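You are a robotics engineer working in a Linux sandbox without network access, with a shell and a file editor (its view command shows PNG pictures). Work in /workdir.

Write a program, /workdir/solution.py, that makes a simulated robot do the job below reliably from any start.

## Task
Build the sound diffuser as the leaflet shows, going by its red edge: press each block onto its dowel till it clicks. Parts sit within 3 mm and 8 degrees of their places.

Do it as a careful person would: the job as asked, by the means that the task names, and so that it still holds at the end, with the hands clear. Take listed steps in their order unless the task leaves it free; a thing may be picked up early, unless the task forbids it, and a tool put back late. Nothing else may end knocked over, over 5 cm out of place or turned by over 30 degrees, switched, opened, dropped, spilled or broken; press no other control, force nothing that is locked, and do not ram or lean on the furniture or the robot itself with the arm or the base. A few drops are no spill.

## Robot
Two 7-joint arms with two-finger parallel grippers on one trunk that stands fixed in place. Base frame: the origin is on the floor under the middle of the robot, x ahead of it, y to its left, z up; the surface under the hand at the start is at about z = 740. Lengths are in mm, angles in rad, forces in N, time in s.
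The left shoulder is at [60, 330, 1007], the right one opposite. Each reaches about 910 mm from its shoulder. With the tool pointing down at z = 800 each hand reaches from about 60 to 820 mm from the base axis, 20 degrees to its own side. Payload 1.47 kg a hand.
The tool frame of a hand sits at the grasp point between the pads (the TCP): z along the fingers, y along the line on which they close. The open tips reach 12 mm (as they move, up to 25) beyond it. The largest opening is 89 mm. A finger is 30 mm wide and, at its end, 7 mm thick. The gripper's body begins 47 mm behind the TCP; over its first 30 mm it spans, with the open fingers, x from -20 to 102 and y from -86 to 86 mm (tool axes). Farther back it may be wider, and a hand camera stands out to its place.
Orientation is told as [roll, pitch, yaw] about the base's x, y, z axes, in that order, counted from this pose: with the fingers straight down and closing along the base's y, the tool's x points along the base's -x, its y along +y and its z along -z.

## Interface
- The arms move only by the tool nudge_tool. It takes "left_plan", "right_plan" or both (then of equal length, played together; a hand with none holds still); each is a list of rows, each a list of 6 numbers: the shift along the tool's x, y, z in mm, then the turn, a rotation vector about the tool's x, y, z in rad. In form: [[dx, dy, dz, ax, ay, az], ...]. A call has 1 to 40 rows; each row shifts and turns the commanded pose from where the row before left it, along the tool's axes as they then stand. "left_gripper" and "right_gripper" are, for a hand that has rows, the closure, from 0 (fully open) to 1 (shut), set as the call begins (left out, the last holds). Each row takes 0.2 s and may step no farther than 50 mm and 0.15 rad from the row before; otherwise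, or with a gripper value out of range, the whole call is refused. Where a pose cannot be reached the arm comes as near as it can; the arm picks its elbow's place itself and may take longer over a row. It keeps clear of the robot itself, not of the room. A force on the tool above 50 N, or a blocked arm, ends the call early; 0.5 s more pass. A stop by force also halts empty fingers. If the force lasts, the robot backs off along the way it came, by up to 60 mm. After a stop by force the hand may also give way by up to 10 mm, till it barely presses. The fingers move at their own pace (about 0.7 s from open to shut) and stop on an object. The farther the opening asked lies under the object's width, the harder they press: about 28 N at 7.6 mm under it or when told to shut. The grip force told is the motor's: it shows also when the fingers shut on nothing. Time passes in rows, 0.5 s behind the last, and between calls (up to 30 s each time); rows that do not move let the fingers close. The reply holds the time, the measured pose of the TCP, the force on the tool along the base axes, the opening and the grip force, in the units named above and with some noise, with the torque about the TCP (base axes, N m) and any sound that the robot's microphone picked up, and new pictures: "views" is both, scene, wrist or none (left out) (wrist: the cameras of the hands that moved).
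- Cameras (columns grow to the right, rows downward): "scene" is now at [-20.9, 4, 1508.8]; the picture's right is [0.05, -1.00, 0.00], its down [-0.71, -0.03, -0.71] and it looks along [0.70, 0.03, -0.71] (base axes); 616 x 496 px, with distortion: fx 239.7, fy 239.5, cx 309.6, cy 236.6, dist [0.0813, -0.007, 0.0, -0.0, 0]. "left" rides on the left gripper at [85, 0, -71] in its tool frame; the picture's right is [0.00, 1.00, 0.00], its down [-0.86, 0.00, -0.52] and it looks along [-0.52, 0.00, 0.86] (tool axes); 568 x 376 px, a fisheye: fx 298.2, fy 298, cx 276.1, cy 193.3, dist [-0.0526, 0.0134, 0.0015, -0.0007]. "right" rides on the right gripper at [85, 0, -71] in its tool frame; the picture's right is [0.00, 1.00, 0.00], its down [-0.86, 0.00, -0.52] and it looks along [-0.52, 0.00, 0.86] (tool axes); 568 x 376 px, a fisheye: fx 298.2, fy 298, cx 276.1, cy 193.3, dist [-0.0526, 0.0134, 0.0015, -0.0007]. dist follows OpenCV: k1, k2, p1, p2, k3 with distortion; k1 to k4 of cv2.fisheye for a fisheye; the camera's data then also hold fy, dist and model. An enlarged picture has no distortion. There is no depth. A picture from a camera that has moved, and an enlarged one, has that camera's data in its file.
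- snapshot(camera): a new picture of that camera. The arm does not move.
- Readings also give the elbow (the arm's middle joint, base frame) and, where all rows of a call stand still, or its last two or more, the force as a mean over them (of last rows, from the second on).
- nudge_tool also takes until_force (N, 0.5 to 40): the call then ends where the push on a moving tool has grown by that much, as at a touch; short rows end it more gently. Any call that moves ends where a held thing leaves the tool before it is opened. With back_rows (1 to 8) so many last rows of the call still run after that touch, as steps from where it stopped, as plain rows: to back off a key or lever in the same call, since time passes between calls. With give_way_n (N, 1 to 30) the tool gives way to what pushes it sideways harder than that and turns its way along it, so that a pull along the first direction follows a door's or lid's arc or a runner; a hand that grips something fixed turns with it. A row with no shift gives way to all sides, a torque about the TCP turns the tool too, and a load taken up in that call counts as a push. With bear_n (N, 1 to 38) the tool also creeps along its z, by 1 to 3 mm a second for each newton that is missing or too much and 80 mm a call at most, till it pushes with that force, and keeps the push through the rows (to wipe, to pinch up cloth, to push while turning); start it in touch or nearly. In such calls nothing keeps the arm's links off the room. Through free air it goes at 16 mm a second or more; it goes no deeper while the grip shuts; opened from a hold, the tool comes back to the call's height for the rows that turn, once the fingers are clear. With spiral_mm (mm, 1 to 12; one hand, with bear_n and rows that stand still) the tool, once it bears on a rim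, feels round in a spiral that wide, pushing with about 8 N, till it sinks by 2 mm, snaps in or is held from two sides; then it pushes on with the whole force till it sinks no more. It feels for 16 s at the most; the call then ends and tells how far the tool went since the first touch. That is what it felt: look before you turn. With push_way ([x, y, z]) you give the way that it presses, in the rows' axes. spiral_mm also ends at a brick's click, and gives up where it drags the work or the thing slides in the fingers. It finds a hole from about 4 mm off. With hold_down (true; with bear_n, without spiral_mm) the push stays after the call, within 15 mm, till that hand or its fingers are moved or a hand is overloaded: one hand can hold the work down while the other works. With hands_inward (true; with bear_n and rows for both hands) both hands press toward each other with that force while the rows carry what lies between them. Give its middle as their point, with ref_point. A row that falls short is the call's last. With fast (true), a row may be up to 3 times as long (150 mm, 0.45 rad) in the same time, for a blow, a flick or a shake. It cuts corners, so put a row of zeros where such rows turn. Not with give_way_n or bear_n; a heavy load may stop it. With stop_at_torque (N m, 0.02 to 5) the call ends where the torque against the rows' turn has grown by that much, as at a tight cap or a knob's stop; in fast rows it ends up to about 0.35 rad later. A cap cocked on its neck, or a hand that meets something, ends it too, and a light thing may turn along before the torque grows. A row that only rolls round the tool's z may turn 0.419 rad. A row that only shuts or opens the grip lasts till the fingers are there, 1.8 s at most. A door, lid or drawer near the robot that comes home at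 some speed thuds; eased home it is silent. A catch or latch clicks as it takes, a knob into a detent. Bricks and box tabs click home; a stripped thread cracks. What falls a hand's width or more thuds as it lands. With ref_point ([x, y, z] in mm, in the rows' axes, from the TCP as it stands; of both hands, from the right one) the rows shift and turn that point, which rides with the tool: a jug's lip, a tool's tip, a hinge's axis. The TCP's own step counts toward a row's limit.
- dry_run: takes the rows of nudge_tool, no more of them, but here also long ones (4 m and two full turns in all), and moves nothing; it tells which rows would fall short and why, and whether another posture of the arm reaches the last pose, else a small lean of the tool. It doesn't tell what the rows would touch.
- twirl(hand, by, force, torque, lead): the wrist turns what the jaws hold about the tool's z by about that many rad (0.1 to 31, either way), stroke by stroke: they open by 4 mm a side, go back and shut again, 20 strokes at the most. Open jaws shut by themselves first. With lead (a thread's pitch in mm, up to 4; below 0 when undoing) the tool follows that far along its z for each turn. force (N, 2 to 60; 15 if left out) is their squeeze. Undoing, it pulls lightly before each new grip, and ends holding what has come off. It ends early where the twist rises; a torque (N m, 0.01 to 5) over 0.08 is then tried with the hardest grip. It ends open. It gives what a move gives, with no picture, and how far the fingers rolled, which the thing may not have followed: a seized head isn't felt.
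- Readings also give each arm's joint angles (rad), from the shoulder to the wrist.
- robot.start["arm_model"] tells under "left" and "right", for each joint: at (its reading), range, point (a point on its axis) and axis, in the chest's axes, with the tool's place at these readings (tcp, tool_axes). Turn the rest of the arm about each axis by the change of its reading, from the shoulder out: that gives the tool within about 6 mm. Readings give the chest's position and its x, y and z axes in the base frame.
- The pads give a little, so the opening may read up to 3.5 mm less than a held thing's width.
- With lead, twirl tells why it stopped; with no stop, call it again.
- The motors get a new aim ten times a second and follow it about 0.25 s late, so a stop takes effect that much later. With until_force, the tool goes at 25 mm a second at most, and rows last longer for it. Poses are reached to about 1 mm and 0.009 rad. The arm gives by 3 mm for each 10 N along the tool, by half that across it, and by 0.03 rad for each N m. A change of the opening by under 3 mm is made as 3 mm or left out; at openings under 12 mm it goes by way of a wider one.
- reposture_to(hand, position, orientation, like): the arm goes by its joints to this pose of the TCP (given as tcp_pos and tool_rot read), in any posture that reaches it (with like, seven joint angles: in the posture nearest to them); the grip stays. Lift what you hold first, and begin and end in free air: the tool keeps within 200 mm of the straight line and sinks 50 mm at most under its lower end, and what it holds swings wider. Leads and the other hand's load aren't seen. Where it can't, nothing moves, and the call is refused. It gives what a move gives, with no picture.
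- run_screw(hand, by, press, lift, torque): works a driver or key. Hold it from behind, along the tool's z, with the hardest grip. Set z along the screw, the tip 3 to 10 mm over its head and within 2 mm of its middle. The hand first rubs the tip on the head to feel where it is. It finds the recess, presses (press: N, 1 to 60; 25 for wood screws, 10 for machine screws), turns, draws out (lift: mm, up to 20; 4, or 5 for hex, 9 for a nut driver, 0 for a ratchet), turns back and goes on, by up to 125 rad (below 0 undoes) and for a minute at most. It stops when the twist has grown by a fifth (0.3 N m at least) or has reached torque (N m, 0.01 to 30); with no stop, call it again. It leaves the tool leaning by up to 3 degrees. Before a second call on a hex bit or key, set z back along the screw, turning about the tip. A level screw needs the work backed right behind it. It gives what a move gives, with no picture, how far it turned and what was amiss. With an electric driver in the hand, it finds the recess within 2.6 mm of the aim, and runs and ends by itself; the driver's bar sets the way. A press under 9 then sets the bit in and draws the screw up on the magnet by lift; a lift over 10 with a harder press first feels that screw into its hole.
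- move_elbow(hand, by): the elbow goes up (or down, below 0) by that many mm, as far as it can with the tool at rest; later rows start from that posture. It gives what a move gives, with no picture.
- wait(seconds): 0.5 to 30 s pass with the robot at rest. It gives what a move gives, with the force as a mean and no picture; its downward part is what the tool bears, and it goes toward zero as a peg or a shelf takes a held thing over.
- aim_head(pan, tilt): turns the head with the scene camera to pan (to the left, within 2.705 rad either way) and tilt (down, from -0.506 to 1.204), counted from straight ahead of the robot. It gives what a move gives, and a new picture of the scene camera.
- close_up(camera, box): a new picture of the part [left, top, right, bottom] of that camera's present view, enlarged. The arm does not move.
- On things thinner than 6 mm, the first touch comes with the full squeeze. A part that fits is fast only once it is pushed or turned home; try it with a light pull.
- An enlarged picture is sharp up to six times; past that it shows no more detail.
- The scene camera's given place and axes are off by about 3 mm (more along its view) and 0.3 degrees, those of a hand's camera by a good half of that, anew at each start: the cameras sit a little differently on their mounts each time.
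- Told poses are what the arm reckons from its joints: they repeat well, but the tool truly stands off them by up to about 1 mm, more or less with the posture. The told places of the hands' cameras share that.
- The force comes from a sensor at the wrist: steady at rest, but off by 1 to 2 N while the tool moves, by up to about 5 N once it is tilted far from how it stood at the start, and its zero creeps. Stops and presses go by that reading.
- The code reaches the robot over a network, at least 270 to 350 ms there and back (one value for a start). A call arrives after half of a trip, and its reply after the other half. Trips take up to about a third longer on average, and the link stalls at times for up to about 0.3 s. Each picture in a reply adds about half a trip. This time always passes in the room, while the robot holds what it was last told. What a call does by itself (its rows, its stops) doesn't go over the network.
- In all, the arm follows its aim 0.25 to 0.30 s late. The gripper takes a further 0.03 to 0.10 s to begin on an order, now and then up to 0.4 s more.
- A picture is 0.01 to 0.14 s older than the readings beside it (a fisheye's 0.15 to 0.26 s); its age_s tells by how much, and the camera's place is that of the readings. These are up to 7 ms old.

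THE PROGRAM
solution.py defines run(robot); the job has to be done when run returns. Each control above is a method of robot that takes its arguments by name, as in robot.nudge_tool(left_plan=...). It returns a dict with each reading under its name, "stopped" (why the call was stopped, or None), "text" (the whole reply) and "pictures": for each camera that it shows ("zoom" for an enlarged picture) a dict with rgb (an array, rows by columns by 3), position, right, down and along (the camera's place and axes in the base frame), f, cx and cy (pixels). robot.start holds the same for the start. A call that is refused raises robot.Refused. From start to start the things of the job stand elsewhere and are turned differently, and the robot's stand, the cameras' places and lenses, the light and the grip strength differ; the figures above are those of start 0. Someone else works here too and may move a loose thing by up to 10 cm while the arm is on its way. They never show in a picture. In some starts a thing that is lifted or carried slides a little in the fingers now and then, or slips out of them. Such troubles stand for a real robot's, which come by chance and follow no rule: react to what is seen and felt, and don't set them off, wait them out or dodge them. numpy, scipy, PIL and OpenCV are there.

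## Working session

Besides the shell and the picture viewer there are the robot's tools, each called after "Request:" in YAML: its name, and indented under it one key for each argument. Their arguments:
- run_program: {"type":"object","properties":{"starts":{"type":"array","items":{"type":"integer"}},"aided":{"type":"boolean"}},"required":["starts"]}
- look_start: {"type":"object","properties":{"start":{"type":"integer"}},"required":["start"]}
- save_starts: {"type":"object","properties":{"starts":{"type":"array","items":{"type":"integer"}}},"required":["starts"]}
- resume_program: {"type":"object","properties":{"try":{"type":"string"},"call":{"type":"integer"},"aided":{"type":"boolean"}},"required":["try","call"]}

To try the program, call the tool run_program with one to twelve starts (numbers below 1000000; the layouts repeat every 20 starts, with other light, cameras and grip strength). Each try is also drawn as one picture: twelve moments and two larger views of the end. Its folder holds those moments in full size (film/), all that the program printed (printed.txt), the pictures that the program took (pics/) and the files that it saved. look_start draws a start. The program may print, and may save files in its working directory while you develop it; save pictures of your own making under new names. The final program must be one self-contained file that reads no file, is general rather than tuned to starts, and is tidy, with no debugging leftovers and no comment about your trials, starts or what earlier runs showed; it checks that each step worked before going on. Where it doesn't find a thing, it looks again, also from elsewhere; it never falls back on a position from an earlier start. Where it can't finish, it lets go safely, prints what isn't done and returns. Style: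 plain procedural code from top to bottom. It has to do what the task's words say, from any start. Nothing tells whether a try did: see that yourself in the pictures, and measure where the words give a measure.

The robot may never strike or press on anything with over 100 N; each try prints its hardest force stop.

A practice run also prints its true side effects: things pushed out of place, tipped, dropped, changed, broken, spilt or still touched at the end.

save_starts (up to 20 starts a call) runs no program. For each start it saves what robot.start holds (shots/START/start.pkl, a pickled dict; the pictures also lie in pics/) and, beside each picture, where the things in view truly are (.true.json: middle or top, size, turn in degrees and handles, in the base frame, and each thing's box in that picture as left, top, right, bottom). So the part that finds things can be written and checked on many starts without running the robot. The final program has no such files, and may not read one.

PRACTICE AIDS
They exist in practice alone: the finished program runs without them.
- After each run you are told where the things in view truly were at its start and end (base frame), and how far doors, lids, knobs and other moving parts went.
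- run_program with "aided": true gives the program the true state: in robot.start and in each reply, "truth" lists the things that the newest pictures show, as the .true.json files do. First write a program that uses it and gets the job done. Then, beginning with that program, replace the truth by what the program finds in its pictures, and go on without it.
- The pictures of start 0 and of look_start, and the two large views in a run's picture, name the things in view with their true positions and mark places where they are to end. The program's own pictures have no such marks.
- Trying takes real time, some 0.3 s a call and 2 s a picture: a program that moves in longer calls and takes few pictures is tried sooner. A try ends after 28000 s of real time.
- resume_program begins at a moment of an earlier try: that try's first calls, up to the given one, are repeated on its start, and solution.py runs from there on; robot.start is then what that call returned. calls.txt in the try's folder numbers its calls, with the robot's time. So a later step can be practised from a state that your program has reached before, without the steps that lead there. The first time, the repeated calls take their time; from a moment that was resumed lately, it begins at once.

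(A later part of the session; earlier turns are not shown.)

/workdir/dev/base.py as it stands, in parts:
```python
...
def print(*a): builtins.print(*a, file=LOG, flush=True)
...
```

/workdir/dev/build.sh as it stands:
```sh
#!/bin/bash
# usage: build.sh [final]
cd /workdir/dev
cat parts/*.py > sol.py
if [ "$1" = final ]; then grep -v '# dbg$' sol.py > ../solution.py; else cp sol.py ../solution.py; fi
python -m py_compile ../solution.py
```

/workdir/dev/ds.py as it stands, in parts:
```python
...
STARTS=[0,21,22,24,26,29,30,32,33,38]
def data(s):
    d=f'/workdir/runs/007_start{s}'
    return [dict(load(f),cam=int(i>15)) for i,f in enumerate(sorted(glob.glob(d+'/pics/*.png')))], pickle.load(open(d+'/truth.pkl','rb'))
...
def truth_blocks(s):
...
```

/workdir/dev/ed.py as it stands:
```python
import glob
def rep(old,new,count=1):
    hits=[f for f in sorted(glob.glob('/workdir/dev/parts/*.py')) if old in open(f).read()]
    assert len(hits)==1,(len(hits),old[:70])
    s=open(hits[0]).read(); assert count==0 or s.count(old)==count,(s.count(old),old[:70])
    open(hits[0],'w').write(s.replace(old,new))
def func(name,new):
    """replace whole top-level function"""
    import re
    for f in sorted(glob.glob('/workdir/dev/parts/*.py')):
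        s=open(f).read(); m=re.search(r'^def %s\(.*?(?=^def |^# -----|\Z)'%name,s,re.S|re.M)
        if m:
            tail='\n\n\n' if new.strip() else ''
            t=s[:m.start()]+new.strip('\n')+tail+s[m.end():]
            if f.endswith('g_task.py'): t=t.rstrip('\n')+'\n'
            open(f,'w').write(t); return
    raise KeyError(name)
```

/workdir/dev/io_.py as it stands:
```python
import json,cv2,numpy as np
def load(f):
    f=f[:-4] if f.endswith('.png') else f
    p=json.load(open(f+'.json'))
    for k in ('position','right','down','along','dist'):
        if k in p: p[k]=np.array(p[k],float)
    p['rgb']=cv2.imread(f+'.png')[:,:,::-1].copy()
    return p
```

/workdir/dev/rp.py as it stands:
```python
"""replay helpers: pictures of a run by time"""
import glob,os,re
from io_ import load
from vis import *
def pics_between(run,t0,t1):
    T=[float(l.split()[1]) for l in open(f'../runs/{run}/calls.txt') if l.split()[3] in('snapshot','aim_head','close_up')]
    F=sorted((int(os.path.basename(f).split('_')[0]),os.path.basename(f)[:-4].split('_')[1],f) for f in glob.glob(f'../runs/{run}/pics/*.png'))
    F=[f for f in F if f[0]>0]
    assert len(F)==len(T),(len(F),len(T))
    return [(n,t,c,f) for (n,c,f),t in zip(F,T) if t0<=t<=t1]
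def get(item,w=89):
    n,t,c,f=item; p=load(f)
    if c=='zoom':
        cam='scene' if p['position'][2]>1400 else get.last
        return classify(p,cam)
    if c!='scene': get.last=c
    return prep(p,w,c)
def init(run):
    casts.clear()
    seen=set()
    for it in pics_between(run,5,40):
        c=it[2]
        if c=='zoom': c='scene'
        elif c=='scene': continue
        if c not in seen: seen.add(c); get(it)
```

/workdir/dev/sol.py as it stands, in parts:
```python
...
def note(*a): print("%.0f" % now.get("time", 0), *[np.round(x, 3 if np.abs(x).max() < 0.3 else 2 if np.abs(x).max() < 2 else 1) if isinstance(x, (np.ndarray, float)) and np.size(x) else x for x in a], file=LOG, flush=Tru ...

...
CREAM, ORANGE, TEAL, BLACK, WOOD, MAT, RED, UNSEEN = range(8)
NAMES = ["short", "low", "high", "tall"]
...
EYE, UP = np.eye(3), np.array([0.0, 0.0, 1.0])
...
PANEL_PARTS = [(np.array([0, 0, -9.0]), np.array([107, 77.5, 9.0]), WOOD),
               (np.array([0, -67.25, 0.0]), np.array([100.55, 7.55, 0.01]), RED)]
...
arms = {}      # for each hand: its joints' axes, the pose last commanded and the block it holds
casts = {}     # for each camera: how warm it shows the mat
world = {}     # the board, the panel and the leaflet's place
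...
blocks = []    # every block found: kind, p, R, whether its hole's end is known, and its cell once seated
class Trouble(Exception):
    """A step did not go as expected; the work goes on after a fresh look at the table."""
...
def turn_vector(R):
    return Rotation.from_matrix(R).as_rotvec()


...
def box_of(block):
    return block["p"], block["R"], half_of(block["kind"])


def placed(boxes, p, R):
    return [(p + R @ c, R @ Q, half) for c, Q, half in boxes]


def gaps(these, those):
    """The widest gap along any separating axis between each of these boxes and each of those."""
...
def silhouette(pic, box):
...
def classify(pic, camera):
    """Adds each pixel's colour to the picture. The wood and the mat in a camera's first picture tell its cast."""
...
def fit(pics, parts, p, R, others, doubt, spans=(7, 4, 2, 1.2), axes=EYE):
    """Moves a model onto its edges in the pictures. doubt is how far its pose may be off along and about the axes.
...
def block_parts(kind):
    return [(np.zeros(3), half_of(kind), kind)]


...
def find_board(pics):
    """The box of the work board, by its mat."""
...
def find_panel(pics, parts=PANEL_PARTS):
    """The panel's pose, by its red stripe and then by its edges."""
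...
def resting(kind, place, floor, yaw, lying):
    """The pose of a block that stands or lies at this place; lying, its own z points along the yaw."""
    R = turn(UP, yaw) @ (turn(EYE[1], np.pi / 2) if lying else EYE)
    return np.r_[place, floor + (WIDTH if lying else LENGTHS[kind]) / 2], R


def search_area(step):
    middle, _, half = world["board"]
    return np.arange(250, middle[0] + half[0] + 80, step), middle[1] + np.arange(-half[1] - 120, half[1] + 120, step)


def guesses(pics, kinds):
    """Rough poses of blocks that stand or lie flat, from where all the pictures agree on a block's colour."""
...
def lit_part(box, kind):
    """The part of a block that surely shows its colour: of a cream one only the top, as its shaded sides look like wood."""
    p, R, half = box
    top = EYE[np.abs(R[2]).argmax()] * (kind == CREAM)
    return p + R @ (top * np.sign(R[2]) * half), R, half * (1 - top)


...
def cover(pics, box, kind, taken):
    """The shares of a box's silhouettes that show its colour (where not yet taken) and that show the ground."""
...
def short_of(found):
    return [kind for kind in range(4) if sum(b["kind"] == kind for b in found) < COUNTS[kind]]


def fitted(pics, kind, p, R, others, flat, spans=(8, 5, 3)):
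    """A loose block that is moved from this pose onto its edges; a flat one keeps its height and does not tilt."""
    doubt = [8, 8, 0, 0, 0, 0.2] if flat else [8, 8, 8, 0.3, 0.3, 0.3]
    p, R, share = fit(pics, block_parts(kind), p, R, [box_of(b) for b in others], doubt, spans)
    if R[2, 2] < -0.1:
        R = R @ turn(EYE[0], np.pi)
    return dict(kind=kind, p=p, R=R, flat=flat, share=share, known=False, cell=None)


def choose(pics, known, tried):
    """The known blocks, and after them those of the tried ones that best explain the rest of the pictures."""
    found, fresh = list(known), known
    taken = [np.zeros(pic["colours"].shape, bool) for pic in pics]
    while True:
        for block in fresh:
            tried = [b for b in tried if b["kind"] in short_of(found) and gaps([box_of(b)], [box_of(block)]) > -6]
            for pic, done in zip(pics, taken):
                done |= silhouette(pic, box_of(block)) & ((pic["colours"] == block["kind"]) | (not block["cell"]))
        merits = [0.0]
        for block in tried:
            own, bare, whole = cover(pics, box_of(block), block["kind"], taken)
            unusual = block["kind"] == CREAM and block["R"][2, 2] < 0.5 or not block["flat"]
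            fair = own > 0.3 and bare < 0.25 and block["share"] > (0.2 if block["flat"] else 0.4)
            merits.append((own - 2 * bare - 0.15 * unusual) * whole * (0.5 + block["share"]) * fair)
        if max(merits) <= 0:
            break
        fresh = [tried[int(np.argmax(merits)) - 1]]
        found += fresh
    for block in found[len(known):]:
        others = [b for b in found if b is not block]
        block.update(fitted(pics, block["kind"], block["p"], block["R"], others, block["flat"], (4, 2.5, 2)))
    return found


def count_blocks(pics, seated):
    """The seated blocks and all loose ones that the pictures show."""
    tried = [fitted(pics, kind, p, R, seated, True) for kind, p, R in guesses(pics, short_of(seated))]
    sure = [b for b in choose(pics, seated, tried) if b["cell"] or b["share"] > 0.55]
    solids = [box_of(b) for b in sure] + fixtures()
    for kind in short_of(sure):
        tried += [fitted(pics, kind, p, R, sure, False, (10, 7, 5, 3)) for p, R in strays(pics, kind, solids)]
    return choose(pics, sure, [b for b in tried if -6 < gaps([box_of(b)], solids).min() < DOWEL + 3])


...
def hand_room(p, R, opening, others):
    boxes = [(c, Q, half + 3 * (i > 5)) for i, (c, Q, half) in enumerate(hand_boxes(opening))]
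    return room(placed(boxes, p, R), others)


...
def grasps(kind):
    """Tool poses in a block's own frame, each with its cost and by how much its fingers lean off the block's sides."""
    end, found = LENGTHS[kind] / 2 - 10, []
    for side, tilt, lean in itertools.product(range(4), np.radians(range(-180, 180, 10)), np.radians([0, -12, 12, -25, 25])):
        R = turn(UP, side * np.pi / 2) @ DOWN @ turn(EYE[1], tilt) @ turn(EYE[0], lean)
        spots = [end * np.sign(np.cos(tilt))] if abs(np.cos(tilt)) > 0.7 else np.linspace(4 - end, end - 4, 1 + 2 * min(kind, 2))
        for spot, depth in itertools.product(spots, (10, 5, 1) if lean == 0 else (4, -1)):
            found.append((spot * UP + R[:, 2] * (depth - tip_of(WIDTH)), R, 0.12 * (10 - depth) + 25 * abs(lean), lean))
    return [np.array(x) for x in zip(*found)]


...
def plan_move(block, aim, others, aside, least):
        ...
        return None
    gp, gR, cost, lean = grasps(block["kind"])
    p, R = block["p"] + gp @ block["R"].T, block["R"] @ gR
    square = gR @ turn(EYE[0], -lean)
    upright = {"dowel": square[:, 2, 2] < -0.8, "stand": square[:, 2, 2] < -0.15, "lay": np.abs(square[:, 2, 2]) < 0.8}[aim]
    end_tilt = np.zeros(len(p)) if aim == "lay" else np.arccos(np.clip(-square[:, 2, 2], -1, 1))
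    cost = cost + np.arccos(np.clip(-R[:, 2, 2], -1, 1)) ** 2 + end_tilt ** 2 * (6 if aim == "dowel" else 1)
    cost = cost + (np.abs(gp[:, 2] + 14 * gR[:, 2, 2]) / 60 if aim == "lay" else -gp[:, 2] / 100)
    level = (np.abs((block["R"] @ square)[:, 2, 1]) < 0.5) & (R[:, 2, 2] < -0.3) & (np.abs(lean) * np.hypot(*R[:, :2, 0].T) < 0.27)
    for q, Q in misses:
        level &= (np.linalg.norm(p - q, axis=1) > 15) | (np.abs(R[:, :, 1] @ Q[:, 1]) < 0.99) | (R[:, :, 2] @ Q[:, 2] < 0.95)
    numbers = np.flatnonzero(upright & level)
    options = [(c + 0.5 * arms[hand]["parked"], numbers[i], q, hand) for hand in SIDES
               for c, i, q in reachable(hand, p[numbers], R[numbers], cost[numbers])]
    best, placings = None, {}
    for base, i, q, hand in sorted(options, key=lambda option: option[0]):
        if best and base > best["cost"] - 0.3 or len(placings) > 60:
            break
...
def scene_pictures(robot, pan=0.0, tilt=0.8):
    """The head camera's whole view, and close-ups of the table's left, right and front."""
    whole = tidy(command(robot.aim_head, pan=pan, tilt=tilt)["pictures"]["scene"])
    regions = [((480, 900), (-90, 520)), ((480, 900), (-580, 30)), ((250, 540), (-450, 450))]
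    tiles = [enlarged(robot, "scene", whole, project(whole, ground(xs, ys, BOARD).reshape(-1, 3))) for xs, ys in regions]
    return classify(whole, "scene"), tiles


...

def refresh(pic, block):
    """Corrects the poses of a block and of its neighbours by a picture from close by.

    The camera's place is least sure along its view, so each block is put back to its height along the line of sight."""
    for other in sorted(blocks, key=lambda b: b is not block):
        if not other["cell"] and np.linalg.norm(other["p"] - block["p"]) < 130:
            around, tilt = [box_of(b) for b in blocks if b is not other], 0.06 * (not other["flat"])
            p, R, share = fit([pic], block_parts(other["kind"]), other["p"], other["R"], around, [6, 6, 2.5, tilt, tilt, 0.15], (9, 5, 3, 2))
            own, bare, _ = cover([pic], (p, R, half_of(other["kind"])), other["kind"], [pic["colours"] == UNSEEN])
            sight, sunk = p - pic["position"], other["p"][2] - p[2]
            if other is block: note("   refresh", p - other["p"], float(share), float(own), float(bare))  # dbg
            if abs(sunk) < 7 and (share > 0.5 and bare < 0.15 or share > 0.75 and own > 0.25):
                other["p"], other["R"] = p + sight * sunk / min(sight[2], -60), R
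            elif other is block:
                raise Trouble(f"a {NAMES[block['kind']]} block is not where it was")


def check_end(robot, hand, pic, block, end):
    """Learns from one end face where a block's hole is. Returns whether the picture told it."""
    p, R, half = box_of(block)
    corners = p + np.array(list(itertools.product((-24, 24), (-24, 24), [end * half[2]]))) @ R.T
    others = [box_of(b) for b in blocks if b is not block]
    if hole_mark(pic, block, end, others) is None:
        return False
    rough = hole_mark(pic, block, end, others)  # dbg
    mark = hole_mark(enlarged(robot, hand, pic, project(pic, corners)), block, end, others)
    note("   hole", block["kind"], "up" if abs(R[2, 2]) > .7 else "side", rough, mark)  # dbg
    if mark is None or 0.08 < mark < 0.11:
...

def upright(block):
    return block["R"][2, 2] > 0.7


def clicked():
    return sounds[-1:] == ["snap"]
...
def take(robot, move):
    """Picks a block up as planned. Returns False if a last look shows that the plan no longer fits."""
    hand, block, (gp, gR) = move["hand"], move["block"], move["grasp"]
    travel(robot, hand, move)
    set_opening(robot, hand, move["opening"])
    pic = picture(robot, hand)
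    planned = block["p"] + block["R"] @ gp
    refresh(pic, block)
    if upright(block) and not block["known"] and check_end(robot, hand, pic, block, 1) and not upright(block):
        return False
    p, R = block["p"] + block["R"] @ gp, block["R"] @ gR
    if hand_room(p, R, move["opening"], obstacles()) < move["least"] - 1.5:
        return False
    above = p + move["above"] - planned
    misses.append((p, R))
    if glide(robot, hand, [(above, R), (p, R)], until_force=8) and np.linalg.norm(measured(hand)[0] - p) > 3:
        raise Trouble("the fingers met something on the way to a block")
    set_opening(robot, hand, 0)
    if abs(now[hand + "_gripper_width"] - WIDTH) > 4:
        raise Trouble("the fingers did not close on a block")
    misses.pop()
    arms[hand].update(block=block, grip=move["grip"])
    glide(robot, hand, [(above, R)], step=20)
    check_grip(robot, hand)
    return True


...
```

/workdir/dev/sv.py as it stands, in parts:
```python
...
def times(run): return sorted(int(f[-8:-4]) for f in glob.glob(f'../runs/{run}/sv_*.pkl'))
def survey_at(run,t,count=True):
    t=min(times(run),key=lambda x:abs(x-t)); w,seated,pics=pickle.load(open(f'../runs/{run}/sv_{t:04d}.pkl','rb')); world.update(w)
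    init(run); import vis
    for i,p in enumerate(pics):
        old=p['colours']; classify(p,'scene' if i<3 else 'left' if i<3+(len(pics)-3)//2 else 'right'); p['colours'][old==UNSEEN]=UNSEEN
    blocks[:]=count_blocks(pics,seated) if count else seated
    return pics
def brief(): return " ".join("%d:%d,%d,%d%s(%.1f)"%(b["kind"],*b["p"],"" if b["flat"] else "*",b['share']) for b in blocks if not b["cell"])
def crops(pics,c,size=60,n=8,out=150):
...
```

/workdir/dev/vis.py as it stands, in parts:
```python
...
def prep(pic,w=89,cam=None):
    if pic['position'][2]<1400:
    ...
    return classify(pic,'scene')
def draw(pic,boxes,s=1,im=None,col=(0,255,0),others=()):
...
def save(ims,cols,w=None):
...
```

```bash
cd /workdir/dev; cat > e1.py <<'E'
from ed import *
rep('''np.radians([0, -12, 12, -25, 25])):''','''np.radians([0, -12, 12])):''')
rep(''' & (np.abs(lean) * np.hypot(*R[:, :2, 0].T) < 0.27)
''','''
''')
E
python e1.py; ./build.sh; cat t_drop.py; cat t_census.py; for r in 3 4 5 7 8 10 11 13 14 15 16 17; do echo -n "$r: $(ls ../runs/014_start$r/sv_* | wc -l) sv $(grep -c DROP ../runs/014_start$r/log.txt) drops; "; done
```

```text
from sv import *
import sys
cases=[]
for d in sorted(glob.glob(f'../runs/{sys.argv[1]}_start*')):
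    run=os.path.basename(d); L=open(d+'/log.txt').read().split('\n'); kind=None
    for l in L:
        if 'MOVE' in l: kind=int(l.split()[2])
        if 'DROP' in l:
            T=[x for x in times(run) if x>float(l.split()[0])]
            if T: cases.append((run,T[0],kind))
ims=[]
for n,(run,t,kind) in list(enumerate(cases))[int(sys.argv[2]):int(sys.argv[3])]:
    t0=time.time(); pics=survey_at(run,t); B=[b for b in blocks if not b['cell'] and b['kind']==kind]
    print(n,run,t,kind,len(blocks),'%.0fs'%(time.time()-t0),[x for x in brief().split() if x[0]==str(kind) or '*' in x])
    b=min(B,key=lambda b:np.linalg.norm(b['p']-world['panel'][0])-300*(not b['flat'])) if B else None
    c=crops(pics,b['p'] if b and len(blocks)==15 else world['panel'][0],60 if b and len(blocks)==15 else 130,3,140); im=np.hstack([x[:140] for x in c]); cv2.putText(im,str(n),(3,20),0,.7,(0,255,255),2); ims.append(im)
save(ims,3); print(len(cases))
from ds import data,truth_blocks,STARTS
from vis import *
import time,sys
for s in [int(a) for a in sys.argv[1:]] or STARTS:
    casts.clear(); P,T=data(s); B=truth_blocks(s); t0=time.time()
    sc=[prep(P[i]) for i in (4,5)]; hs=[prep(P[i]) for i in (8,9,16,17)]
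    a=find_panel(sc); b=fit(hs,PANEL_PARTS,*a,[],[10,10,0,0,0,.1],(10,6,3,2))
    for p in sc: p['position']=p['position']+(b[0]-a[0])
    world['board']=find_board(sc); world['panel']=b[:2]; pan=[t for t in T if 'panel' in t['name']][0]
    fig=read_figure(prep(P[7]))
    t1=time.time(); F=count_blocks(sc+hs,[])
    c,R,h=world['board']
    print(s,'board',c.round(),h.round(),'pan',(a[0]-pan['centre'])[:2].round(1),(b[0]-pan['centre'])[:2].round(1),'front dowel x %.0f edge %.0f'%(min((b[0]+b[1]@[u,v,0])[0] for u in(-78,78) for v in(-29.5,48.5)),c[0]-h[0]),None if fig is None else ' '.join(''.join('SLHT'[k] for k in r) for r in fig[::-1]),len(F),'t %.1f %.1f'%(t1-t0,time.time()-t1))
    E=[]
    for t in B:
        f=min(F,key=lambda f:np.linalg.norm(f['p']-t['p'])); e=np.linalg.norm((f['p']-t['p']))
        w=np.degrees(np.arccos(np.abs(f['R'].T@t['R']).max(0).min())); ly=abs(f['R'][2,2])<.5
        if e>6 or f['share']<.5 or f['kind']!=t['kind'] or ly!=t['lying']: print('   BAD',t['kind'],t['p'],t['lying'],f['kind'],f['p'].round(),ly,round(w),round(f['share'],2))
        E.append((e,w,-f['share']))
    print('    mean',np.mean(E,0).round(2),'max',np.max(E,0).round(2))
save([draw(p,[box_of(f) for f in F]) for p in sc+hs],2)
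3: 0 sv 0 drops; 4: 34 sv 3 drops; 5: 14 sv 4 drops; 7: 46 sv 3 drops; 8: 8 sv 1 drops; 10: 8 sv 6 drops; 11: 44 sv 5 drops; 13: 42 sv 1 drops; 14: 21 sv 1 drops; 15: 41 sv 2 drops; 16: 61 sv 4 drops; 17: 9 sv 1 drops; ls: cannot access '../runs/014_start3/sv_*': No such file or directory
```

```bash
cd /workdir/dev; cat > e1.py <<'E'
from ed import *
rep('''middle[0] + half[0] + 80, step)''','''middle[0] + half[0] + 25, step)''')
rep('''(0.2 if block["flat"] else 0.4)''','''(0.2 if block["flat"] else 0.5)''')
rep('''b["share"] > 0.55]''','''b["share"] > 0.7]''')
rep('''    return classify(whole, "scene"), tiles
''','''    for tile, arm in itertools.product(tiles, arms.values()):
        tile["colours"][silhouette(tile, (arm["point"][0], EYE, np.array([110, 150, 120])))] = UNSEEN
    return classify(whole, "scene"), tiles
''')
E
python e1.py; ./build.sh
python - <<'E'
s=open('sv.py').read()
s=s.replace("p['colours'][old==UNSEEN]=UNSEEN\n","p['colours'][old==UNSEEN]=UNSEEN\n        for arm in arms.values() if i<3 else []: p['colours'][silhouette(p,(arm['point'][0],EYE,np.array([110,150,120])))]=UNSEEN\n")
open('sv.py','w').write(s)
E
cat > t_all.py <<'E'
"""census over many saved surveys; prints those that look off"""
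from sv import *
part=int(sys.argv[1]); cases=[]
for d in sorted(glob.glob('../runs/01[34]_start*')):
    run=os.path.basename(d); T=times(run)
    if run=='014_start4': T=[t for t in T if t<1500]
    L=open(d+'/log.txt').read().split('\n'); D=[float(l.split()[0]) for l in L if 'DROP' in l]
    pick={min([t for t in T if t>x],default=None) for x in D}-{None}|set(T[::9]); cases+=[(run,t) for t in sorted(pick)]
n=0
for run,t in cases[part::2]:
    t0=time.time(); pics=survey_at(run,t); n+=1
    odd=[x for x,b in zip(brief().split(),[b for b in blocks if not b['cell']]) if not b['flat'] or b['share']<.55 or b['kind']==0 and not upright(b)]
    if odd or len(blocks)!=15: print(run,t,len(blocks),short_of(blocks),'%.0fs'%(time.time()-t0),odd,flush=True)
print(n,'done')
E
export OMP_NUM_THREADS=1 OPENBLAS_NUM_THREADS=1; (python t_all.py 0 > s1.txt 2>&1 &) ; timeout 570 python t_all.py 1 > s2.txt 2>&1; sleep 5; sort -V s1.txt s2.txt | cut -c1-140
```

```text
014_start4 1421 14 [2] 17s []
014_start5 76 15 [] 17s ['0:604,120,785*(0.8)', '0:591,367,767(0.5)']
014_start7 83 14 [2] 22s ['0:638,-13,794*(0.8)', '3:791,169,771(0.5)', '0:607,227,767(0.5)']
014_start7 1124 14 [2] 16s ['0:406,-19,758(0.7)', '2:691,198,770(0.5)', '3:791,169,771(0.5)']
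014_start7 1874 15 [] 3s ['0:407,-20,758(0.7)']
014_start7 2670 15 [] 12s ['0:425,-1,754*(0.7)']
014_start10 548 15 [] 9s ['1:539,9,793*(0.8)']
014_start11 83 15 [] 12s ['0:485,89,758(0.7)']
014_start11 660 15 [] 15s ['1:656,101,780*(0.8)', '0:486,90,758*(0.7)']
014_start11 829 15 [] 7s ['0:486,90,758(0.7)', '1:655,100,780*(0.8)']
014_start11 1255 15 [] 6s ['0:487,89,759*(0.6)']
014_start11 1530 15 [] 7s ['0:487,89,759(0.7)']
014_start11 1833 15 [] 7s ['0:487,89,759(0.7)']
014_start11 3339 15 [] 9s ['0:487,89,758(0.7)', '2:823,47,791(0.4)']
014_start11 3802 15 [] 6s ['0:421,113,759(0.7)', '2:826,50,792(0.5)']
014_start11 4162 15 [] 6s ['0:421,113,759(0.8)']
014_start13 112 15 [] 7s ['0:564,-50,793*(0.8)']
014_start13 722 15 [] 10s ['0:567,-57,792*(0.7)']
014_start13 1569 15 [] 8s ['0:567,-56,793*(0.6)']
014_start13 1937 15 [] 14s ['0:567,-56,793*(0.7)']
014_start13 2284 15 [] 5s ['0:568,-57,793*(0.9)']
014_start14 331 15 [] 15s ['2:730,130,771(0.5)']
014_start15 190 15 [] 20s ['0:565,-27,789*(0.7)', '3:759,110,804(0.5)']
014_start15 545 15 [] 21s ['0:565,-27,788*(0.7)', '3:760,110,804(0.5)']
014_start15 1944 15 [] 28s ['1:737,-367,770(0.5)', '0:569,-50,782*(0.7)']
014_start15 2719 14 [0] 5s []
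014_start15 4193 15 [] 12s ['1:737,-367,770(0.5)', '0:570,-50,783*(0.7)']
014_start15 4251 15 [] 5s ['0:570,-49,782*(0.8)']
014_start16 78 15 [] 20s ['0:650,208,766(0.5)']
014_start16 747 15 [] 19s ['0:648,208,769*(0.6)']
014_start16 1525 15 [] 27s ['0:650,207,768*(0.6)']
014_start16 2261 15 [] 3s ['0:649,208,770(0.8)']
014_start16 2756 15 [] 10s ['0:649,207,770(0.7)']
014_start16 2805 15 [] 17s ['0:649,207,769*(0.7)']
014_start16 3518 15 [] 2s ['0:649,207,771(0.7)']
014_start16 4194 15 [] 8s ['0:649,207,769*(0.7)']
29 done
```

```bash
cd /workdir/dev; cat > t1.py <<'E'
from sv import *
pics=survey_at('014_start7',83); print(brief())
rows=[np.hstack(crops(pics,np.array([705,190,775.]),85,6,170))]
pics=survey_at('014_start16',78); print(brief())
rows+=[np.hstack(crops(pics,np.array([650,208,770.]),50,6,170))]
cv2.imwrite('m.png',np.vstack(rows)[:,:,::-1])
E
rm -f m.png; python t1.py; python - <<'E'
import json,glob
seen={}
for f in glob.glob(f'../shots/7/pics/*.true.json'):
    for t in json.load(open(f))['things']: seen[(t['name'],tuple(t['centre']))]=t
print([(t['centre'],t['yaw'],t['tilt']) for t in seen.values() if 'high' in t['name']])
E
```

```text
3:786,-121,771(0.9) 2:674,-234,771(0.7) 1:614,-199,770(0.8) 2:686,-149,791(0.8) 1:666,-360,771(0.9) 3:795,255,770(0.7) 3:760,-222,804(0.8) 1:639,372,770(0.8) 0:601,-272,767(0.7) 2:690,200,771(0.6) 1:583,162,771(0.7) 0:638,-13,794*(0.8) 3:791,169,771(0.5) 0:607,227,767(0.5)
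3:772,-33,771(0.8) 1:595,-67,770(0.7) 2:665,-81,791(0.7) 3:768,328,771(0.8) 1:653,382,770(0.8) 0:606,313,766(0.7) 2:665,307,770(0.7) 1:588,231,770(0.7) 2:677,-157,770(0.6) 3:745,-112,771(0.6) 2:678,238,791(0.7) 3:799,216,770(0.7) 1:642,-270,771(0.6) 0:591,375,766(0.7) 0:650,208,766(0.5)
[([685.0, 168.0, 792.0], -90.0, 0), ([685.0, -152.0, 792.0], -90.0, 0), ([687.0, 220.0, 771.0], 172.0, 90), ([674.0, -236.0, 771.0], 11.0, 90)]
```

View /workdir/dev/m.png

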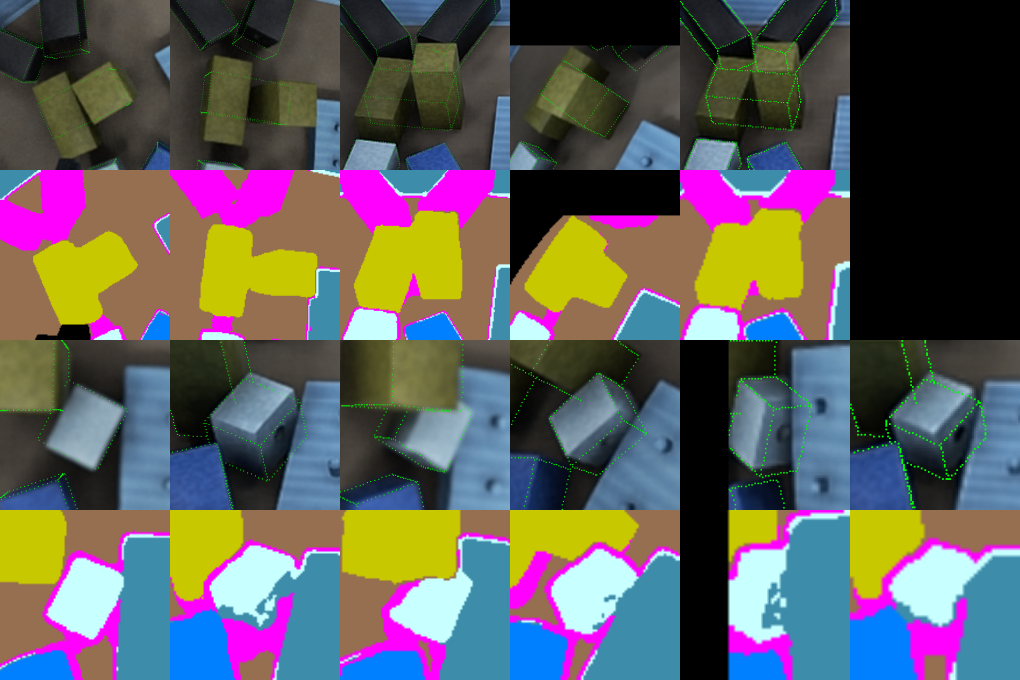

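```bash
cd /workdir/dev; cat > t1.py <<'E'
from sv import *
def show(run,t,kind,c):
    pics=survey_at(run,t,False); seated=list(blocks); taken=[np.zeros(p['colours'].shape,bool) for p in pics]
    for k,p,R in guesses(pics,[kind]):
        if np.linalg.norm(p[:2]-c)<60:
            b=fitted(pics,k,p,R,seated,True); o,ba,w=cover(pics,box_of(b),k,taken)
            print(p,R[:,2],'->',b['p'],b['R'][:,2],'share %.2f own %.2f bare %.2f whole %.0f merit %.0f'%(b['share'],o,ba,w,(o-2*ba)*w*(.5+b['share'])))
show('014_start7',83,2,[690,200]); print(); show('014_start16',78,0,[650,208]); print(); show('014_start16',747,0,[650,208]); print(); show('014_start5',76,0,[591,367]); print(); show('014_start7',83,0,[607,227])
E
python t1.py
```

```text
[688.  174.4 792. ] [0. 0. 1.] -> [686.4 171.8 792. ] [-0. -0.  1.] share 0.78 own 0.90 bare 0.07 whole 18310 merit 18041
[685.  198.4 792. ] [0. 0. 1.] -> [685.2 197.3 792. ] [-0. -0.  1.] share 0.43 own 0.87 bare 0.06 whole 17900 merit 12618
[673.  219.4 792. ] [0. 0. 1.] -> [671.7 219.6 792. ] [ 0. -0.  1.] share 0.37 own 0.77 bare 0.17 whole 18615 merit 7141
[703.  216.4 792. ] [0. 0. 1.] -> [702.2 217.4 792. ] [-0. -0.  1.] share 0.37 own 0.73 bare 0.11 whole 17077 merit 7547
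[688.  222.4 771. ] [-1.   0.2  0. ] -> [688.  222.3 771. ] [-1.   0.1 -0. ] share 0.58 own 0.91 bare 0.04 whole 22434 merit 20187
[691.  198.4 771. ] [0.2 1.  0. ] -> [691.  199.5 771. ] [ 0.1  1.  -0. ] share 0.55 own 0.94 bare 0.02 whole 22623 merit 21471
[712.  219.4 771. ] [-1.   0.2  0. ] -> [707.5 219.6 771. ] [-1.   0.2  0. ] share 0.42 own 0.80 bare 0.08 whole 22350 merit 13137
[667.  210.4 771. ] [-0.5  0.9  0. ] -> [670.  209.7 771. ] [-0.5  0.9  0. ] share 0.32 own 0.80 bare 0.12 whole 22990 merit 10637
[688.  174.4 771. ] [0.2 1.  0. ] -> [687.4 171.6 771. ] [ 0.1  1.  -0. ] share 0.38 own 0.71 bare 0.23 whole 23071 merit 5165

[652. 210. 767.] [0. 0. 1.] -> [650.8 209.1 767. ] [-0.  0.  1.] share 0.47 own 0.68 bare 0.05 whole 11496 merit 6479
[673. 222. 767.] [0. 0. 1.] -> [671.8 220.3 767. ] [-0. -0.  1.] share 0.30 own 0.39 bare 0.09 whole 12833 merit 2147
[649. 210. 771.] [0.5 0.9 0. ] -> [649.6 207.3 771. ] [0.5 0.9 0. ] share 0.50 own 0.73 bare 0.02 whole 10881 merit 7536
[670. 222. 771.] [-0.8  0.6  0. ] -> [669.2 221.8 771. ] [-0.7  0.7 -0. ] share 0.29 own 0.42 bare 0.05 whole 11811 merit 3031

[652.  209.7 767. ] [0. 0. 1.] -> [650.4 208.8 767. ] [-0. -0.  1.] share 0.47 own 0.74 bare 0.07 whole 11575 merit 6869
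[652.  209.7 771. ] [0.3 0.9 0. ] -> [648.6 207.7 771. ] [0.4 0.9 0. ] share 0.57 own 0.78 bare 0.01 whole 10853 merit 8789

[592.  364.7 767. ] [0. 0. 1.] -> [591.3 367.7 767. ] [ 0. -0.  1.] share 0.46 own 0.79 bare 0.05 whole 8477 merit 5670
[589.  364.7 771. ] [0.3 0.9 0. ] -> [592.  364.4 771. ] [0.4 0.9 0. ] share 0.40 own 0.79 bare 0.06 whole 7995 merit 4849

[607.  228.4 767. ] [0. 0. 1.] -> [607.1 227.4 767. ] [-0. -0.  1.] share 0.47 own 0.80 bare 0.02 whole 10864 merit 7973
[631.  225.4 767. ] [0. 0. 1.] -> [630.8 226.4 767. ] [-0. -0.  1.] share 0.31 own 0.45 bare 0.14 whole 10624 merit 1482
[607.  225.4 771. ] [1. 0. 0.] -> [606.4 225.3 771. ] [ 1.  -0.1  0. ] share 0.46 own 0.81 bare 0.02 whole 10156 merit 7526
[631.  222.4 771. ] [0.2 1.  0. ] -> [628.8 223.5 771. ] [0.2 1.  0. ] share 0.36 own 0.48 bare 0.12 whole 10357 merit 2109
```

```bash
cd /workdir/dev; cat > e1.py <<'E'
from ed import *
func('cover','''
def footprint(pics, block):
    """The pixels that a block would fill in the pictures: their numbers, their colours and their areas at the block."""
    found, first = [], 0
    for pic in pics:
        lit = silhouette(pic, lit_part(box_of(block), block["kind"]))
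        numbers = np.flatnonzero(silhouette(pic, box_of(block)) & ((pic["colours"] != WOOD) | lit))
        area = (np.linalg.norm(pic["position"] - block["p"]) / pic["f"]) ** 2
        found.append((first + numbers, pic["colours"].ravel()[numbers], np.full(len(numbers), area)))
        first += pic["colours"].size
    return [np.concatenate(part) for part in zip(*found)]


def cover(pixels, kind, taken=None):
    """The shares of a footprint that show the kind's colour and that show the ground, where not yet taken, and its area."""
    numbers, colours, areas = pixels
    counts = np.bincount(colours if taken is None else np.where(taken[numbers], UNSEEN + 1, colours), areas, UNSEEN + 2)
    whole = counts.sum() - counts[UNSEEN] + 500
    return counts[kind] / whole, counts[WOOD:UNSEEN].sum() / whole, whole
''')
rep('''    return dict(kind=kind, p=p, R=R, flat=flat, share=share, known=False, cell=None)''',
'''    block = dict(kind=kind, p=p, R=R, flat=flat, share=share, known=False, cell=None)
    return dict(block, pixels=footprint(pics, block))''')
func('choose','''
def pick(known, tried, taken):
    """Adds to the known blocks, one by one, the tried one that explains most of the pixels not yet taken.

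    Returns the merit of all that it added, and the blocks."""
    found, taken, total = list(known), taken.copy(), 0.0
    while True:
        tried, merits = [b for b in tried if b["kind"] in short_of(found)], [0.0]
        for block in tried:
            own, bare, whole = cover(block["pixels"], block["kind"], taken)
            unusual = 0.06 * (block["kind"] == CREAM and not upright(block)) + 0.12 * (not block["flat"])
            fair = own > 0.3 and bare < 0.25 and block["share"] > (0.2 if block["flat"] else 0.5)
            merits.append((own - 2 * bare - unusual) * whole * (0.5 + block["share"]) * fair)
        if max(merits) <= 0:
            return total, found
        block = tried[int(np.argmax(merits)) - 1]
        found.append(block)
        taken[block["pixels"][0]], total = True, total + max(merits)
        tried = apart_from([block], tried)


def apart_from(these, tried):
    return [b for b, gap in zip(tried, gaps([*map(box_of, tried)], [*map(box_of, these)]).min(1)) if gap > -6] if these and tried else tried


def choose(pics, known, tried):
    """The known blocks, and after them those of the tried ones that best explain the rest of the pictures.

    One box may pass for two blocks that touch, so the choice is tried again without each doubtful one."""
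    taken, tried = np.zeros(sum(pic["colours"].size for pic in pics), bool), apart_from(known, tried)
    for block in known:
        numbers, colours, _ = footprint(pics, block)
        taken[numbers[(colours == block["kind"]) | (not block["cell"])]] = True
    merit, found = pick(known, tried, taken)
    for doubtful in [b for b in found[len(known):] if b["share"] < 0.7]:
        rest = [b for b in tried if b is not doubtful]
        other = pick(known, rest, taken)
        if other[0] > merit:
            (merit, found), tried = other, rest
    for block in found[len(known):]:
        others = [b for b in found if b is not block]
        block.update(fitted(pics, block["kind"], block["p"], block["R"], others, block["flat"], (4, 2.5, 2)))
    return found
''')
func('refresh','''
def refresh(pic, block):
    """Corrects the poses of a block and of its neighbours by a picture from close by.

    The camera's place is least sure along its view, so each block is put back to its height along the line of sight.
    A short block is nearly a cube, so it is tried both standing and lying."""
    for other in sorted(blocks, key=lambda b: b is not block):
        if other["cell"] or np.linalg.norm(other["p"] - block["p"]) > 130:
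            continue
        (p, R, half), kind, tilt = box_of(other), other["kind"], 0.06 * (not other["flat"])
        around, starts, fits = [box_of(b) for b in blocks if b is not other], [(p, R)], []
        if other is block and kind == CREAM and other["flat"]:
            floor, way = p[2] - np.abs(R[2]) @ half, R[:, np.abs(R[2]).argmin()]
            yaws = np.arctan2(way[1], way[0]) + np.array([0, np.pi / 2])
            starts += [resting(kind, p[:2], floor, yaw, upright(block)) for yaw in yaws]
        for start in starts:
            p, R, share = fit([pic], block_parts(kind), *start, around, [6, 6, 2.5, tilt, tilt, 0.15], (9, 5, 3, 2))
            own, bare, _ = cover(footprint([pic], dict(other, p=p, R=R)), kind)
            sight, sunk = p - pic["position"], start[0][2] - p[2]
            if other is block: note("   refresh", p - other["p"], float(share), float(own), float(bare))  # dbg
            if abs(sunk) < 7 and (share > 0.5 and bare < 0.15 or share > 0.75 and own > 0.25):
                fits.append((share + 0.15 * (start is starts[0]), p + sight * sunk / min(sight[2], -60), R))
        if fits:
            other["p"], other["R"] = max(fits, key=lambda found: found[0])[1:]
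        elif other is block:
            raise Trouble(f"a {NAMES[kind]} block is not where it was")
''')
rep('''    planned = block["p"] + block["R"] @ gp
    refresh(pic, block)
    if upright(block) and not block["known"] and check_end(robot, hand, pic, block, 1) and not upright(block):
        return False
    p, R = block["p"] + block["R"] @ gp, block["R"] @ gR
    if hand_room(''','''    planned = block["p"] + block["R"] @ gp
    refresh(pic, block)
    if upright(block) and not block["known"]:
        check_end(robot, hand, pic, block, 1)
    p, R = block["p"] + block["R"] @ gp, block["R"] @ gR
    if np.linalg.norm(turn_vector(R.T @ move["tool"])) > 0.5 or hand_room(''')
rep('''def upright(block):
    return block["R"][2, 2] > 0.7


''','')
rep('''def placed(boxes, p, R):''','''def upright(block):
    return block["R"][2, 2] > 0.7


def placed(boxes, p, R):''')
E
python e1.py; ./build.sh; cat > t1.py <<'E'
from sv import *
for run,t in (('014_start7',83),('014_start4',1421),('014_start16',78),('014_start5',76),('014_start14',331)):
    t0=time.time(); pics=survey_at(run,t); print(run,len(blocks),'%.0fs'%(time.time()-t0),brief())
E
python t1.py
```

```text
014_start7 15 23s 3:786,-121,771(0.9) 2:674,-234,771(0.7) 1:614,-199,770(0.8) 2:686,-149,791(0.8) 1:666,-360,771(0.9) 3:795,255,770(0.7) 2:686,171,792(0.8) 3:760,-222,804(0.8) 1:639,372,770(0.8) 0:601,-272,767(0.7) 1:583,162,771(0.7) 2:687,222,771(0.7) 0:638,-13,794*(0.8) 3:791,169,771(0.5) 0:607,227,767(0.5)
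014_start4 14 19s 3:793,-275,770(0.7) 3:762,-210,804(0.8) 3:771,196,771(0.7) 3:759,109,804(0.6)
014_start16 15 23s 3:772,-33,771(0.8) 1:595,-67,770(0.7) 2:665,-81,791(0.7) 3:768,328,771(0.8) 1:653,382,770(0.8) 0:606,313,766(0.7) 2:665,307,770(0.7) 1:588,231,770(0.7) 2:677,-157,770(0.6) 3:745,-112,771(0.6) 2:678,238,791(0.7) 3:799,216,770(0.7) 1:642,-270,771(0.6) 0:591,375,766(0.7) 0:649,207,771(0.5)
014_start5 15 16s 3:740,-110,770(0.7) 2:684,-170,791(0.9) 3:792,319,770(0.7) 1:614,220,779(0.8) 2:689,219,791(0.8) 2:685,-99,791(0.9) 0:587,-190,766(0.7) 3:779,-172,770(0.8) 3:764,219,804(0.7) 1:609,-97,779(0.8) 1:631,-254,770(0.7) 2:681,319,770(0.7) 1:701,402,771(0.7) 0:604,120,785*(0.8) 0:591,367,767(0.5)
014_start14 15 14s 2:700,-169,770(0.8) 2:676,-275,792(0.9) 1:581,134,770(0.9) 3:806,65,770(0.7) 3:784,-170,770(0.8) 2:687,190,791(0.7) 1:649,130,779(0.9) 1:691,313,770(0.7) 3:752,-277,804(0.9) 2:730,130,771(0.5) 3:784,219,770(0.6)
```

```bash
cd /workdir/dev; cat > e1.py <<'E'
from ed import *
rep('''            other["p"], other["R"] = max(fits, key=lambda found: found[0])[1:]
''','''            _, p, R = max(fits, key=lambda found: found[0])
            other.update(p=p, R=R, known=other["known"] and R[:, 2] @ other["R"][:, 2] > 0.7)
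''')
E
python e1.py; ./build.sh; awk '$1>=1340 && $1<=1560' ../runs/014_start4/log.txt | grep -E "MOVE|DROP|TROUB|survey" | cut -c1-170; cat > t1.py <<'E'
from sv import *
pics=survey_at('014_start4',1421); print(len(pics))
save([cv2.resize(draw(p,[box_of(b) for b in blocks if not b['cell']],1),(480,320)) for p in pics[:4]],2)
E
rm -f m.png; python t1.py
```

```text
1350 MOVE 2 [417  -1 780] [0. 0. 1.]  dowel right 3.9 tilt 0 lean 0 end 0 room 9.0 open 56 (1, 4) cpu 1.3
1370 DROP
1375 TROUBLE a block slipped out of the fingers
1421 survey [ 445.9 -255.1  770. ] 0.48 cpu 6 15 3:793,-275,770 3:771,196,771 3:762,-210,804 3:759,109,804 2:881,-487,784*
1421 TROUBLE no hand gets at a high block
1452 survey [ 445.5 -255.1  770. ] 0.63 cpu 6 14 3:793,-275,770 3:771,196,771 3:762,-209,804 3:758,108,804
1497 survey [ 446.5 -255.3  770. ] 0.52 cpu 6 15 3:771,196,771 3:793,-275,770 3:758,108,804 3:761,-210,804 2:882,-485,784*
1497 MOVE 3 [771 197 771] [-0.9  0.5  0. ]  lay left 1.37 tilt 10 lean 0 end 0 room 7.0 open 56 None cpu 1.5
1513 MOVE 3 [ 762 -210  804] [-0. -0.  1.]  dowel right 4.0 tilt 10 lean 0 end 10 room 9.0 open 56 (2, 1) cpu 1.5
1536 TROUBLE the panel is not where it was
13
```

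View /workdir/dev/m.png

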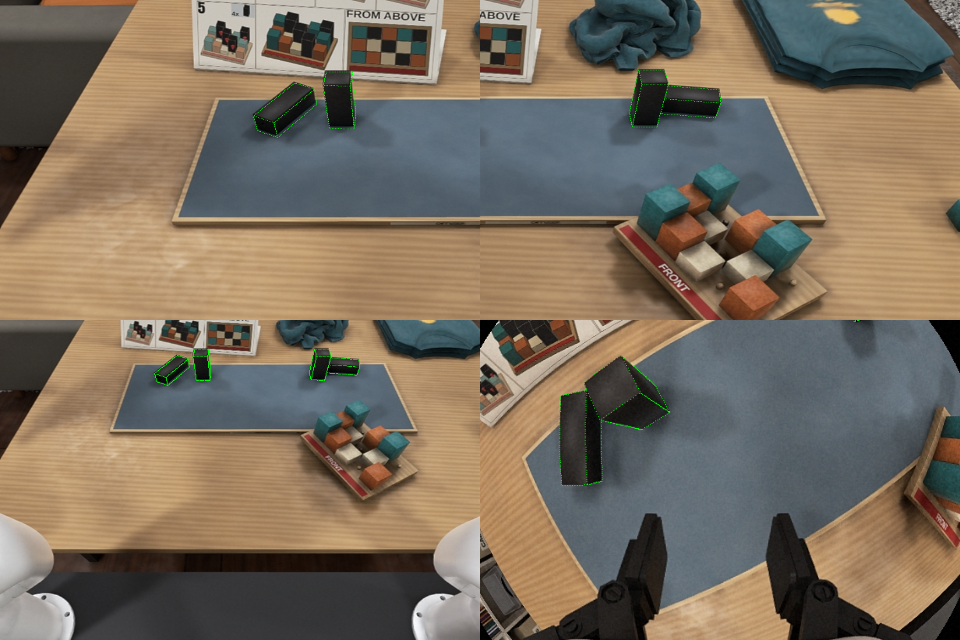

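```bash
cd /workdir/dev; export OMP_NUM_THREADS=1; timeout 500 python t_census.py 2>&1 | grep -E "BAD|mean|Error|line" | cut -c1-100 | awk '/BAD/{ if ($NF<0.4 || $(NF-1)>5) print; else n++; next} {print} END{print n" low-share"}'; grep -n "^SABOTAGE" ../solution.py
```

```text
   BAD 0 [592. 224. 767.] False 0 [592. 226. 767.] False 8 0.41
    mean [ 2.62  7.01 -0.74] max [ 5.58 41.21 -0.41]
    mean [ 1.31  1.03 -0.74] max [ 2.    2.76 -0.55]
    mean [ 1.04  9.92 -0.77] max [ 1.81 43.8  -0.6 ]
    mean [ 1.71  6.48 -0.74] max [ 3.82 44.01 -0.53]
    mean [ 1.06  1.79 -0.74] max [ 1.84  3.53 -0.57]
    mean [ 2.85  3.94 -0.73] max [ 4.22 30.93 -0.48]
    mean [ 2.45  6.78 -0.69] max [ 3.58 43.28 -0.5 ]
   BAD 2 [689. 193. 792.] False 2 [680. 142. 769.] True 12 0.67
    mean [ 6.44  2.77 -0.67] max [57.07 14.77 -0.54]
   BAD 1 [728. 290. 771.] True 1 [726. 292. 771.] True 8 0.46
    mean [ 2.47  2.96 -0.62] max [ 4.28 21.58 -0.46]
    mean [ 1.66  2.41 -0.76] max [ 2.26 18.4  -0.55]
4 low-share
1280:SABOTAGE = 0.0  # dbg
```

```bash
cd /workdir/dev; grep STARTS ds.py | head -2; cat > t1.py <<'E'
from ds import data,truth_blocks,STARTS
from vis import *
np.set_printoptions(precision=1,suppress=True,linewidth=200)
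s=STARTS[7]; casts.clear(); P,T=data(s); B=truth_blocks(s)
sc=[prep(P[i]) for i in (4,5)]; hs=[prep(P[i]) for i in (8,9,16,17)]
a=find_panel(sc); b=fit(hs,PANEL_PARTS,*a,[],[10,10,0,0,0,.1],(10,6,3,2))
for p in sc: p['position']=p['position']+(b[0]-a[0])
world['board']=find_board(sc); world['panel']=b[:2]; pics=sc+hs
print(s,[(t['p'],t['lying']) for t in B if t['kind']==2])
tried=[fitted(pics,k,p,R,[],True) for k,p,R in guesses(pics,[2])]
for b in tried:
    o,ba,w=cover(b['pixels'],2)
    if b['p'][1]>0: print(b['p'],b['R'][:,2],'share %.2f own %.2f bare %.2f whole %.0f merit %.0f'%(b['share'],o,ba,w,(o-2*ba)*w*(.5+b['share'])))
print([(b['p'],round(b['share'],2)) for b in choose(pics,[],tried)])
print([(b['p'],round(b['share'],2),b['flat']) for b in count_blocks(pics,[]) if b['kind']==2])
E
python t1.py
```

```text
STARTS=[0,21,22,24,26,29,30,32,33,38]
32 [(array([678., 128., 771.]), True), (array([ 685., -199.,  792.]), False), (array([689., 193., 792.]), False), (array([ 684., -271.,  792.]), False)]
[687.6 194.5 792. ] [-0.  0.  1.] share 0.61 own 0.90 bare 0.06 whole 13258 merit 11295
[686.8 169.  792. ] [-0. -0.  1.] share 0.36 own 0.82 bare 0.07 whole 13805 merit 8237
[682.3 143.9 792. ] [-0.  0.  1.] share 0.35 own 0.73 bare 0.11 whole 14241 merit 6284
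[674.6 115.8 792. ] [0. 0. 1.] share 0.34 own 0.67 bare 0.22 whole 14202 merit 2717
[677.1 129.9 771. ] [ 0.2  1.  -0. ] share 0.53 own 0.90 bare 0.04 whole 16662 merit 14209
[684. 172. 771.] [0.1 1.  0. ] share 0.45 own 0.92 bare 0.04 whole 16460 merit 13142
[688.  196.1 771. ] [ 0.  1. -0.] share 0.38 own 0.78 bare 0.16 whole 16288 merit 6508
[692.9 149.7 771. ] [0.5 0.9 0. ] share 0.31 own 0.75 bare 0.03 whole 17209 merit 9599
[672.7 107.7 771. ] [ 0.2  1.  -0. ] share 0.42 own 0.67 bare 0.26 whole 17213 merit 2404
[707.7 188.  771. ] [-1.   0.1  0. ] share 0.25 own 0.56 bare 0.06 whole 17653 merit 5848
[(array([676.7, 130.2, 771. ]), np.float64(0.53)), (array([ 686.3, -196.5,  792. ]), np.float64(0.66)), (array([ 685.3, -268.5,  792. ]), np.float64(0.61)), (array([687.5, 194.7, 792. ]), np.float64(0.65))]
[(array([679.9, 141.5, 769.1]), np.float64(0.67), False), (array([ 686.3, -196.5,  792. ]), np.float64(0.66), True), (array([ 685.3, -268.4,  792. ]), np.float64(0.62), True)]
```

```bash
cd /workdir/dev; cat > e1.py <<'E'
from ed import *
rep('''if b["share"] < 0.7]:
        rest = [b for b in tried if b is not doubtful]''','''if b["share"] < 0.7 or not b["flat"]]:
        rest = [b for b in tried if b["flat"] != doubtful["flat"] or np.linalg.norm(b["p"] - doubtful["p"]) > (5 if b["flat"] else 50)]''')
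E
python e1.py; ./build.sh; python t1.py | tail -1;  timeout 500 python t_census.py 2>&1 | grep -E "BAD|Error|line| t " | sed 's/.* \([0-9]* t .*\)/\1/' | cut -c1-100 | awk '/BAD/{ if ($NF<0.4 || $(NF-1)>9) print; else n++; next} {printf "%s; ",$0} END{print n" low-share"}'
```

```text
[(array([676.7, 130.3, 771. ]), np.float64(0.55), True), (array([ 686.3, -196.5,  792. ]), np.float64(0.66), True), (array([ 685.3, -268.4,  792. ]), np.float64(0.62), True), (array([687.5, 194.7, 792. ]), np.float64(0.66), True)]
15 t 0.9 19.7; 15 t 0.8 19.0; 15 t 0.7 11.0; 15 t 0.7 15.4; 15 t 0.7 16.2; 15 t 0.8 11.5; 15 t 0.7 19.8; 15 t 0.6 19.5; 15 t 0.8 20.7; 15 t 0.8 9.3; 5 low-share
```

```bash
cd /workdir/dev; cat > e1.py <<'E'
from ed import *
rep('''    """The seated blocks and all loose ones that the pictures show."""''','''    """The seated blocks and all loose ones that the pictures show. Once the work has begun, a poor fit may be a fallen block."""''')
rep('''b["share"] > 0.7]
    solids''','''b["share"] > (0.7 if blocks else 0.4)]
    solids''')
E
python e1.py; ./build.sh; sed -i 's/blocks\[:\]=count_blocks(pics,seated) if count else seated/blocks[:]=seated or [None]; blocks[:]=count_blocks(pics,seated) if count else seated/' sv.py
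```

```text
(no output)
```

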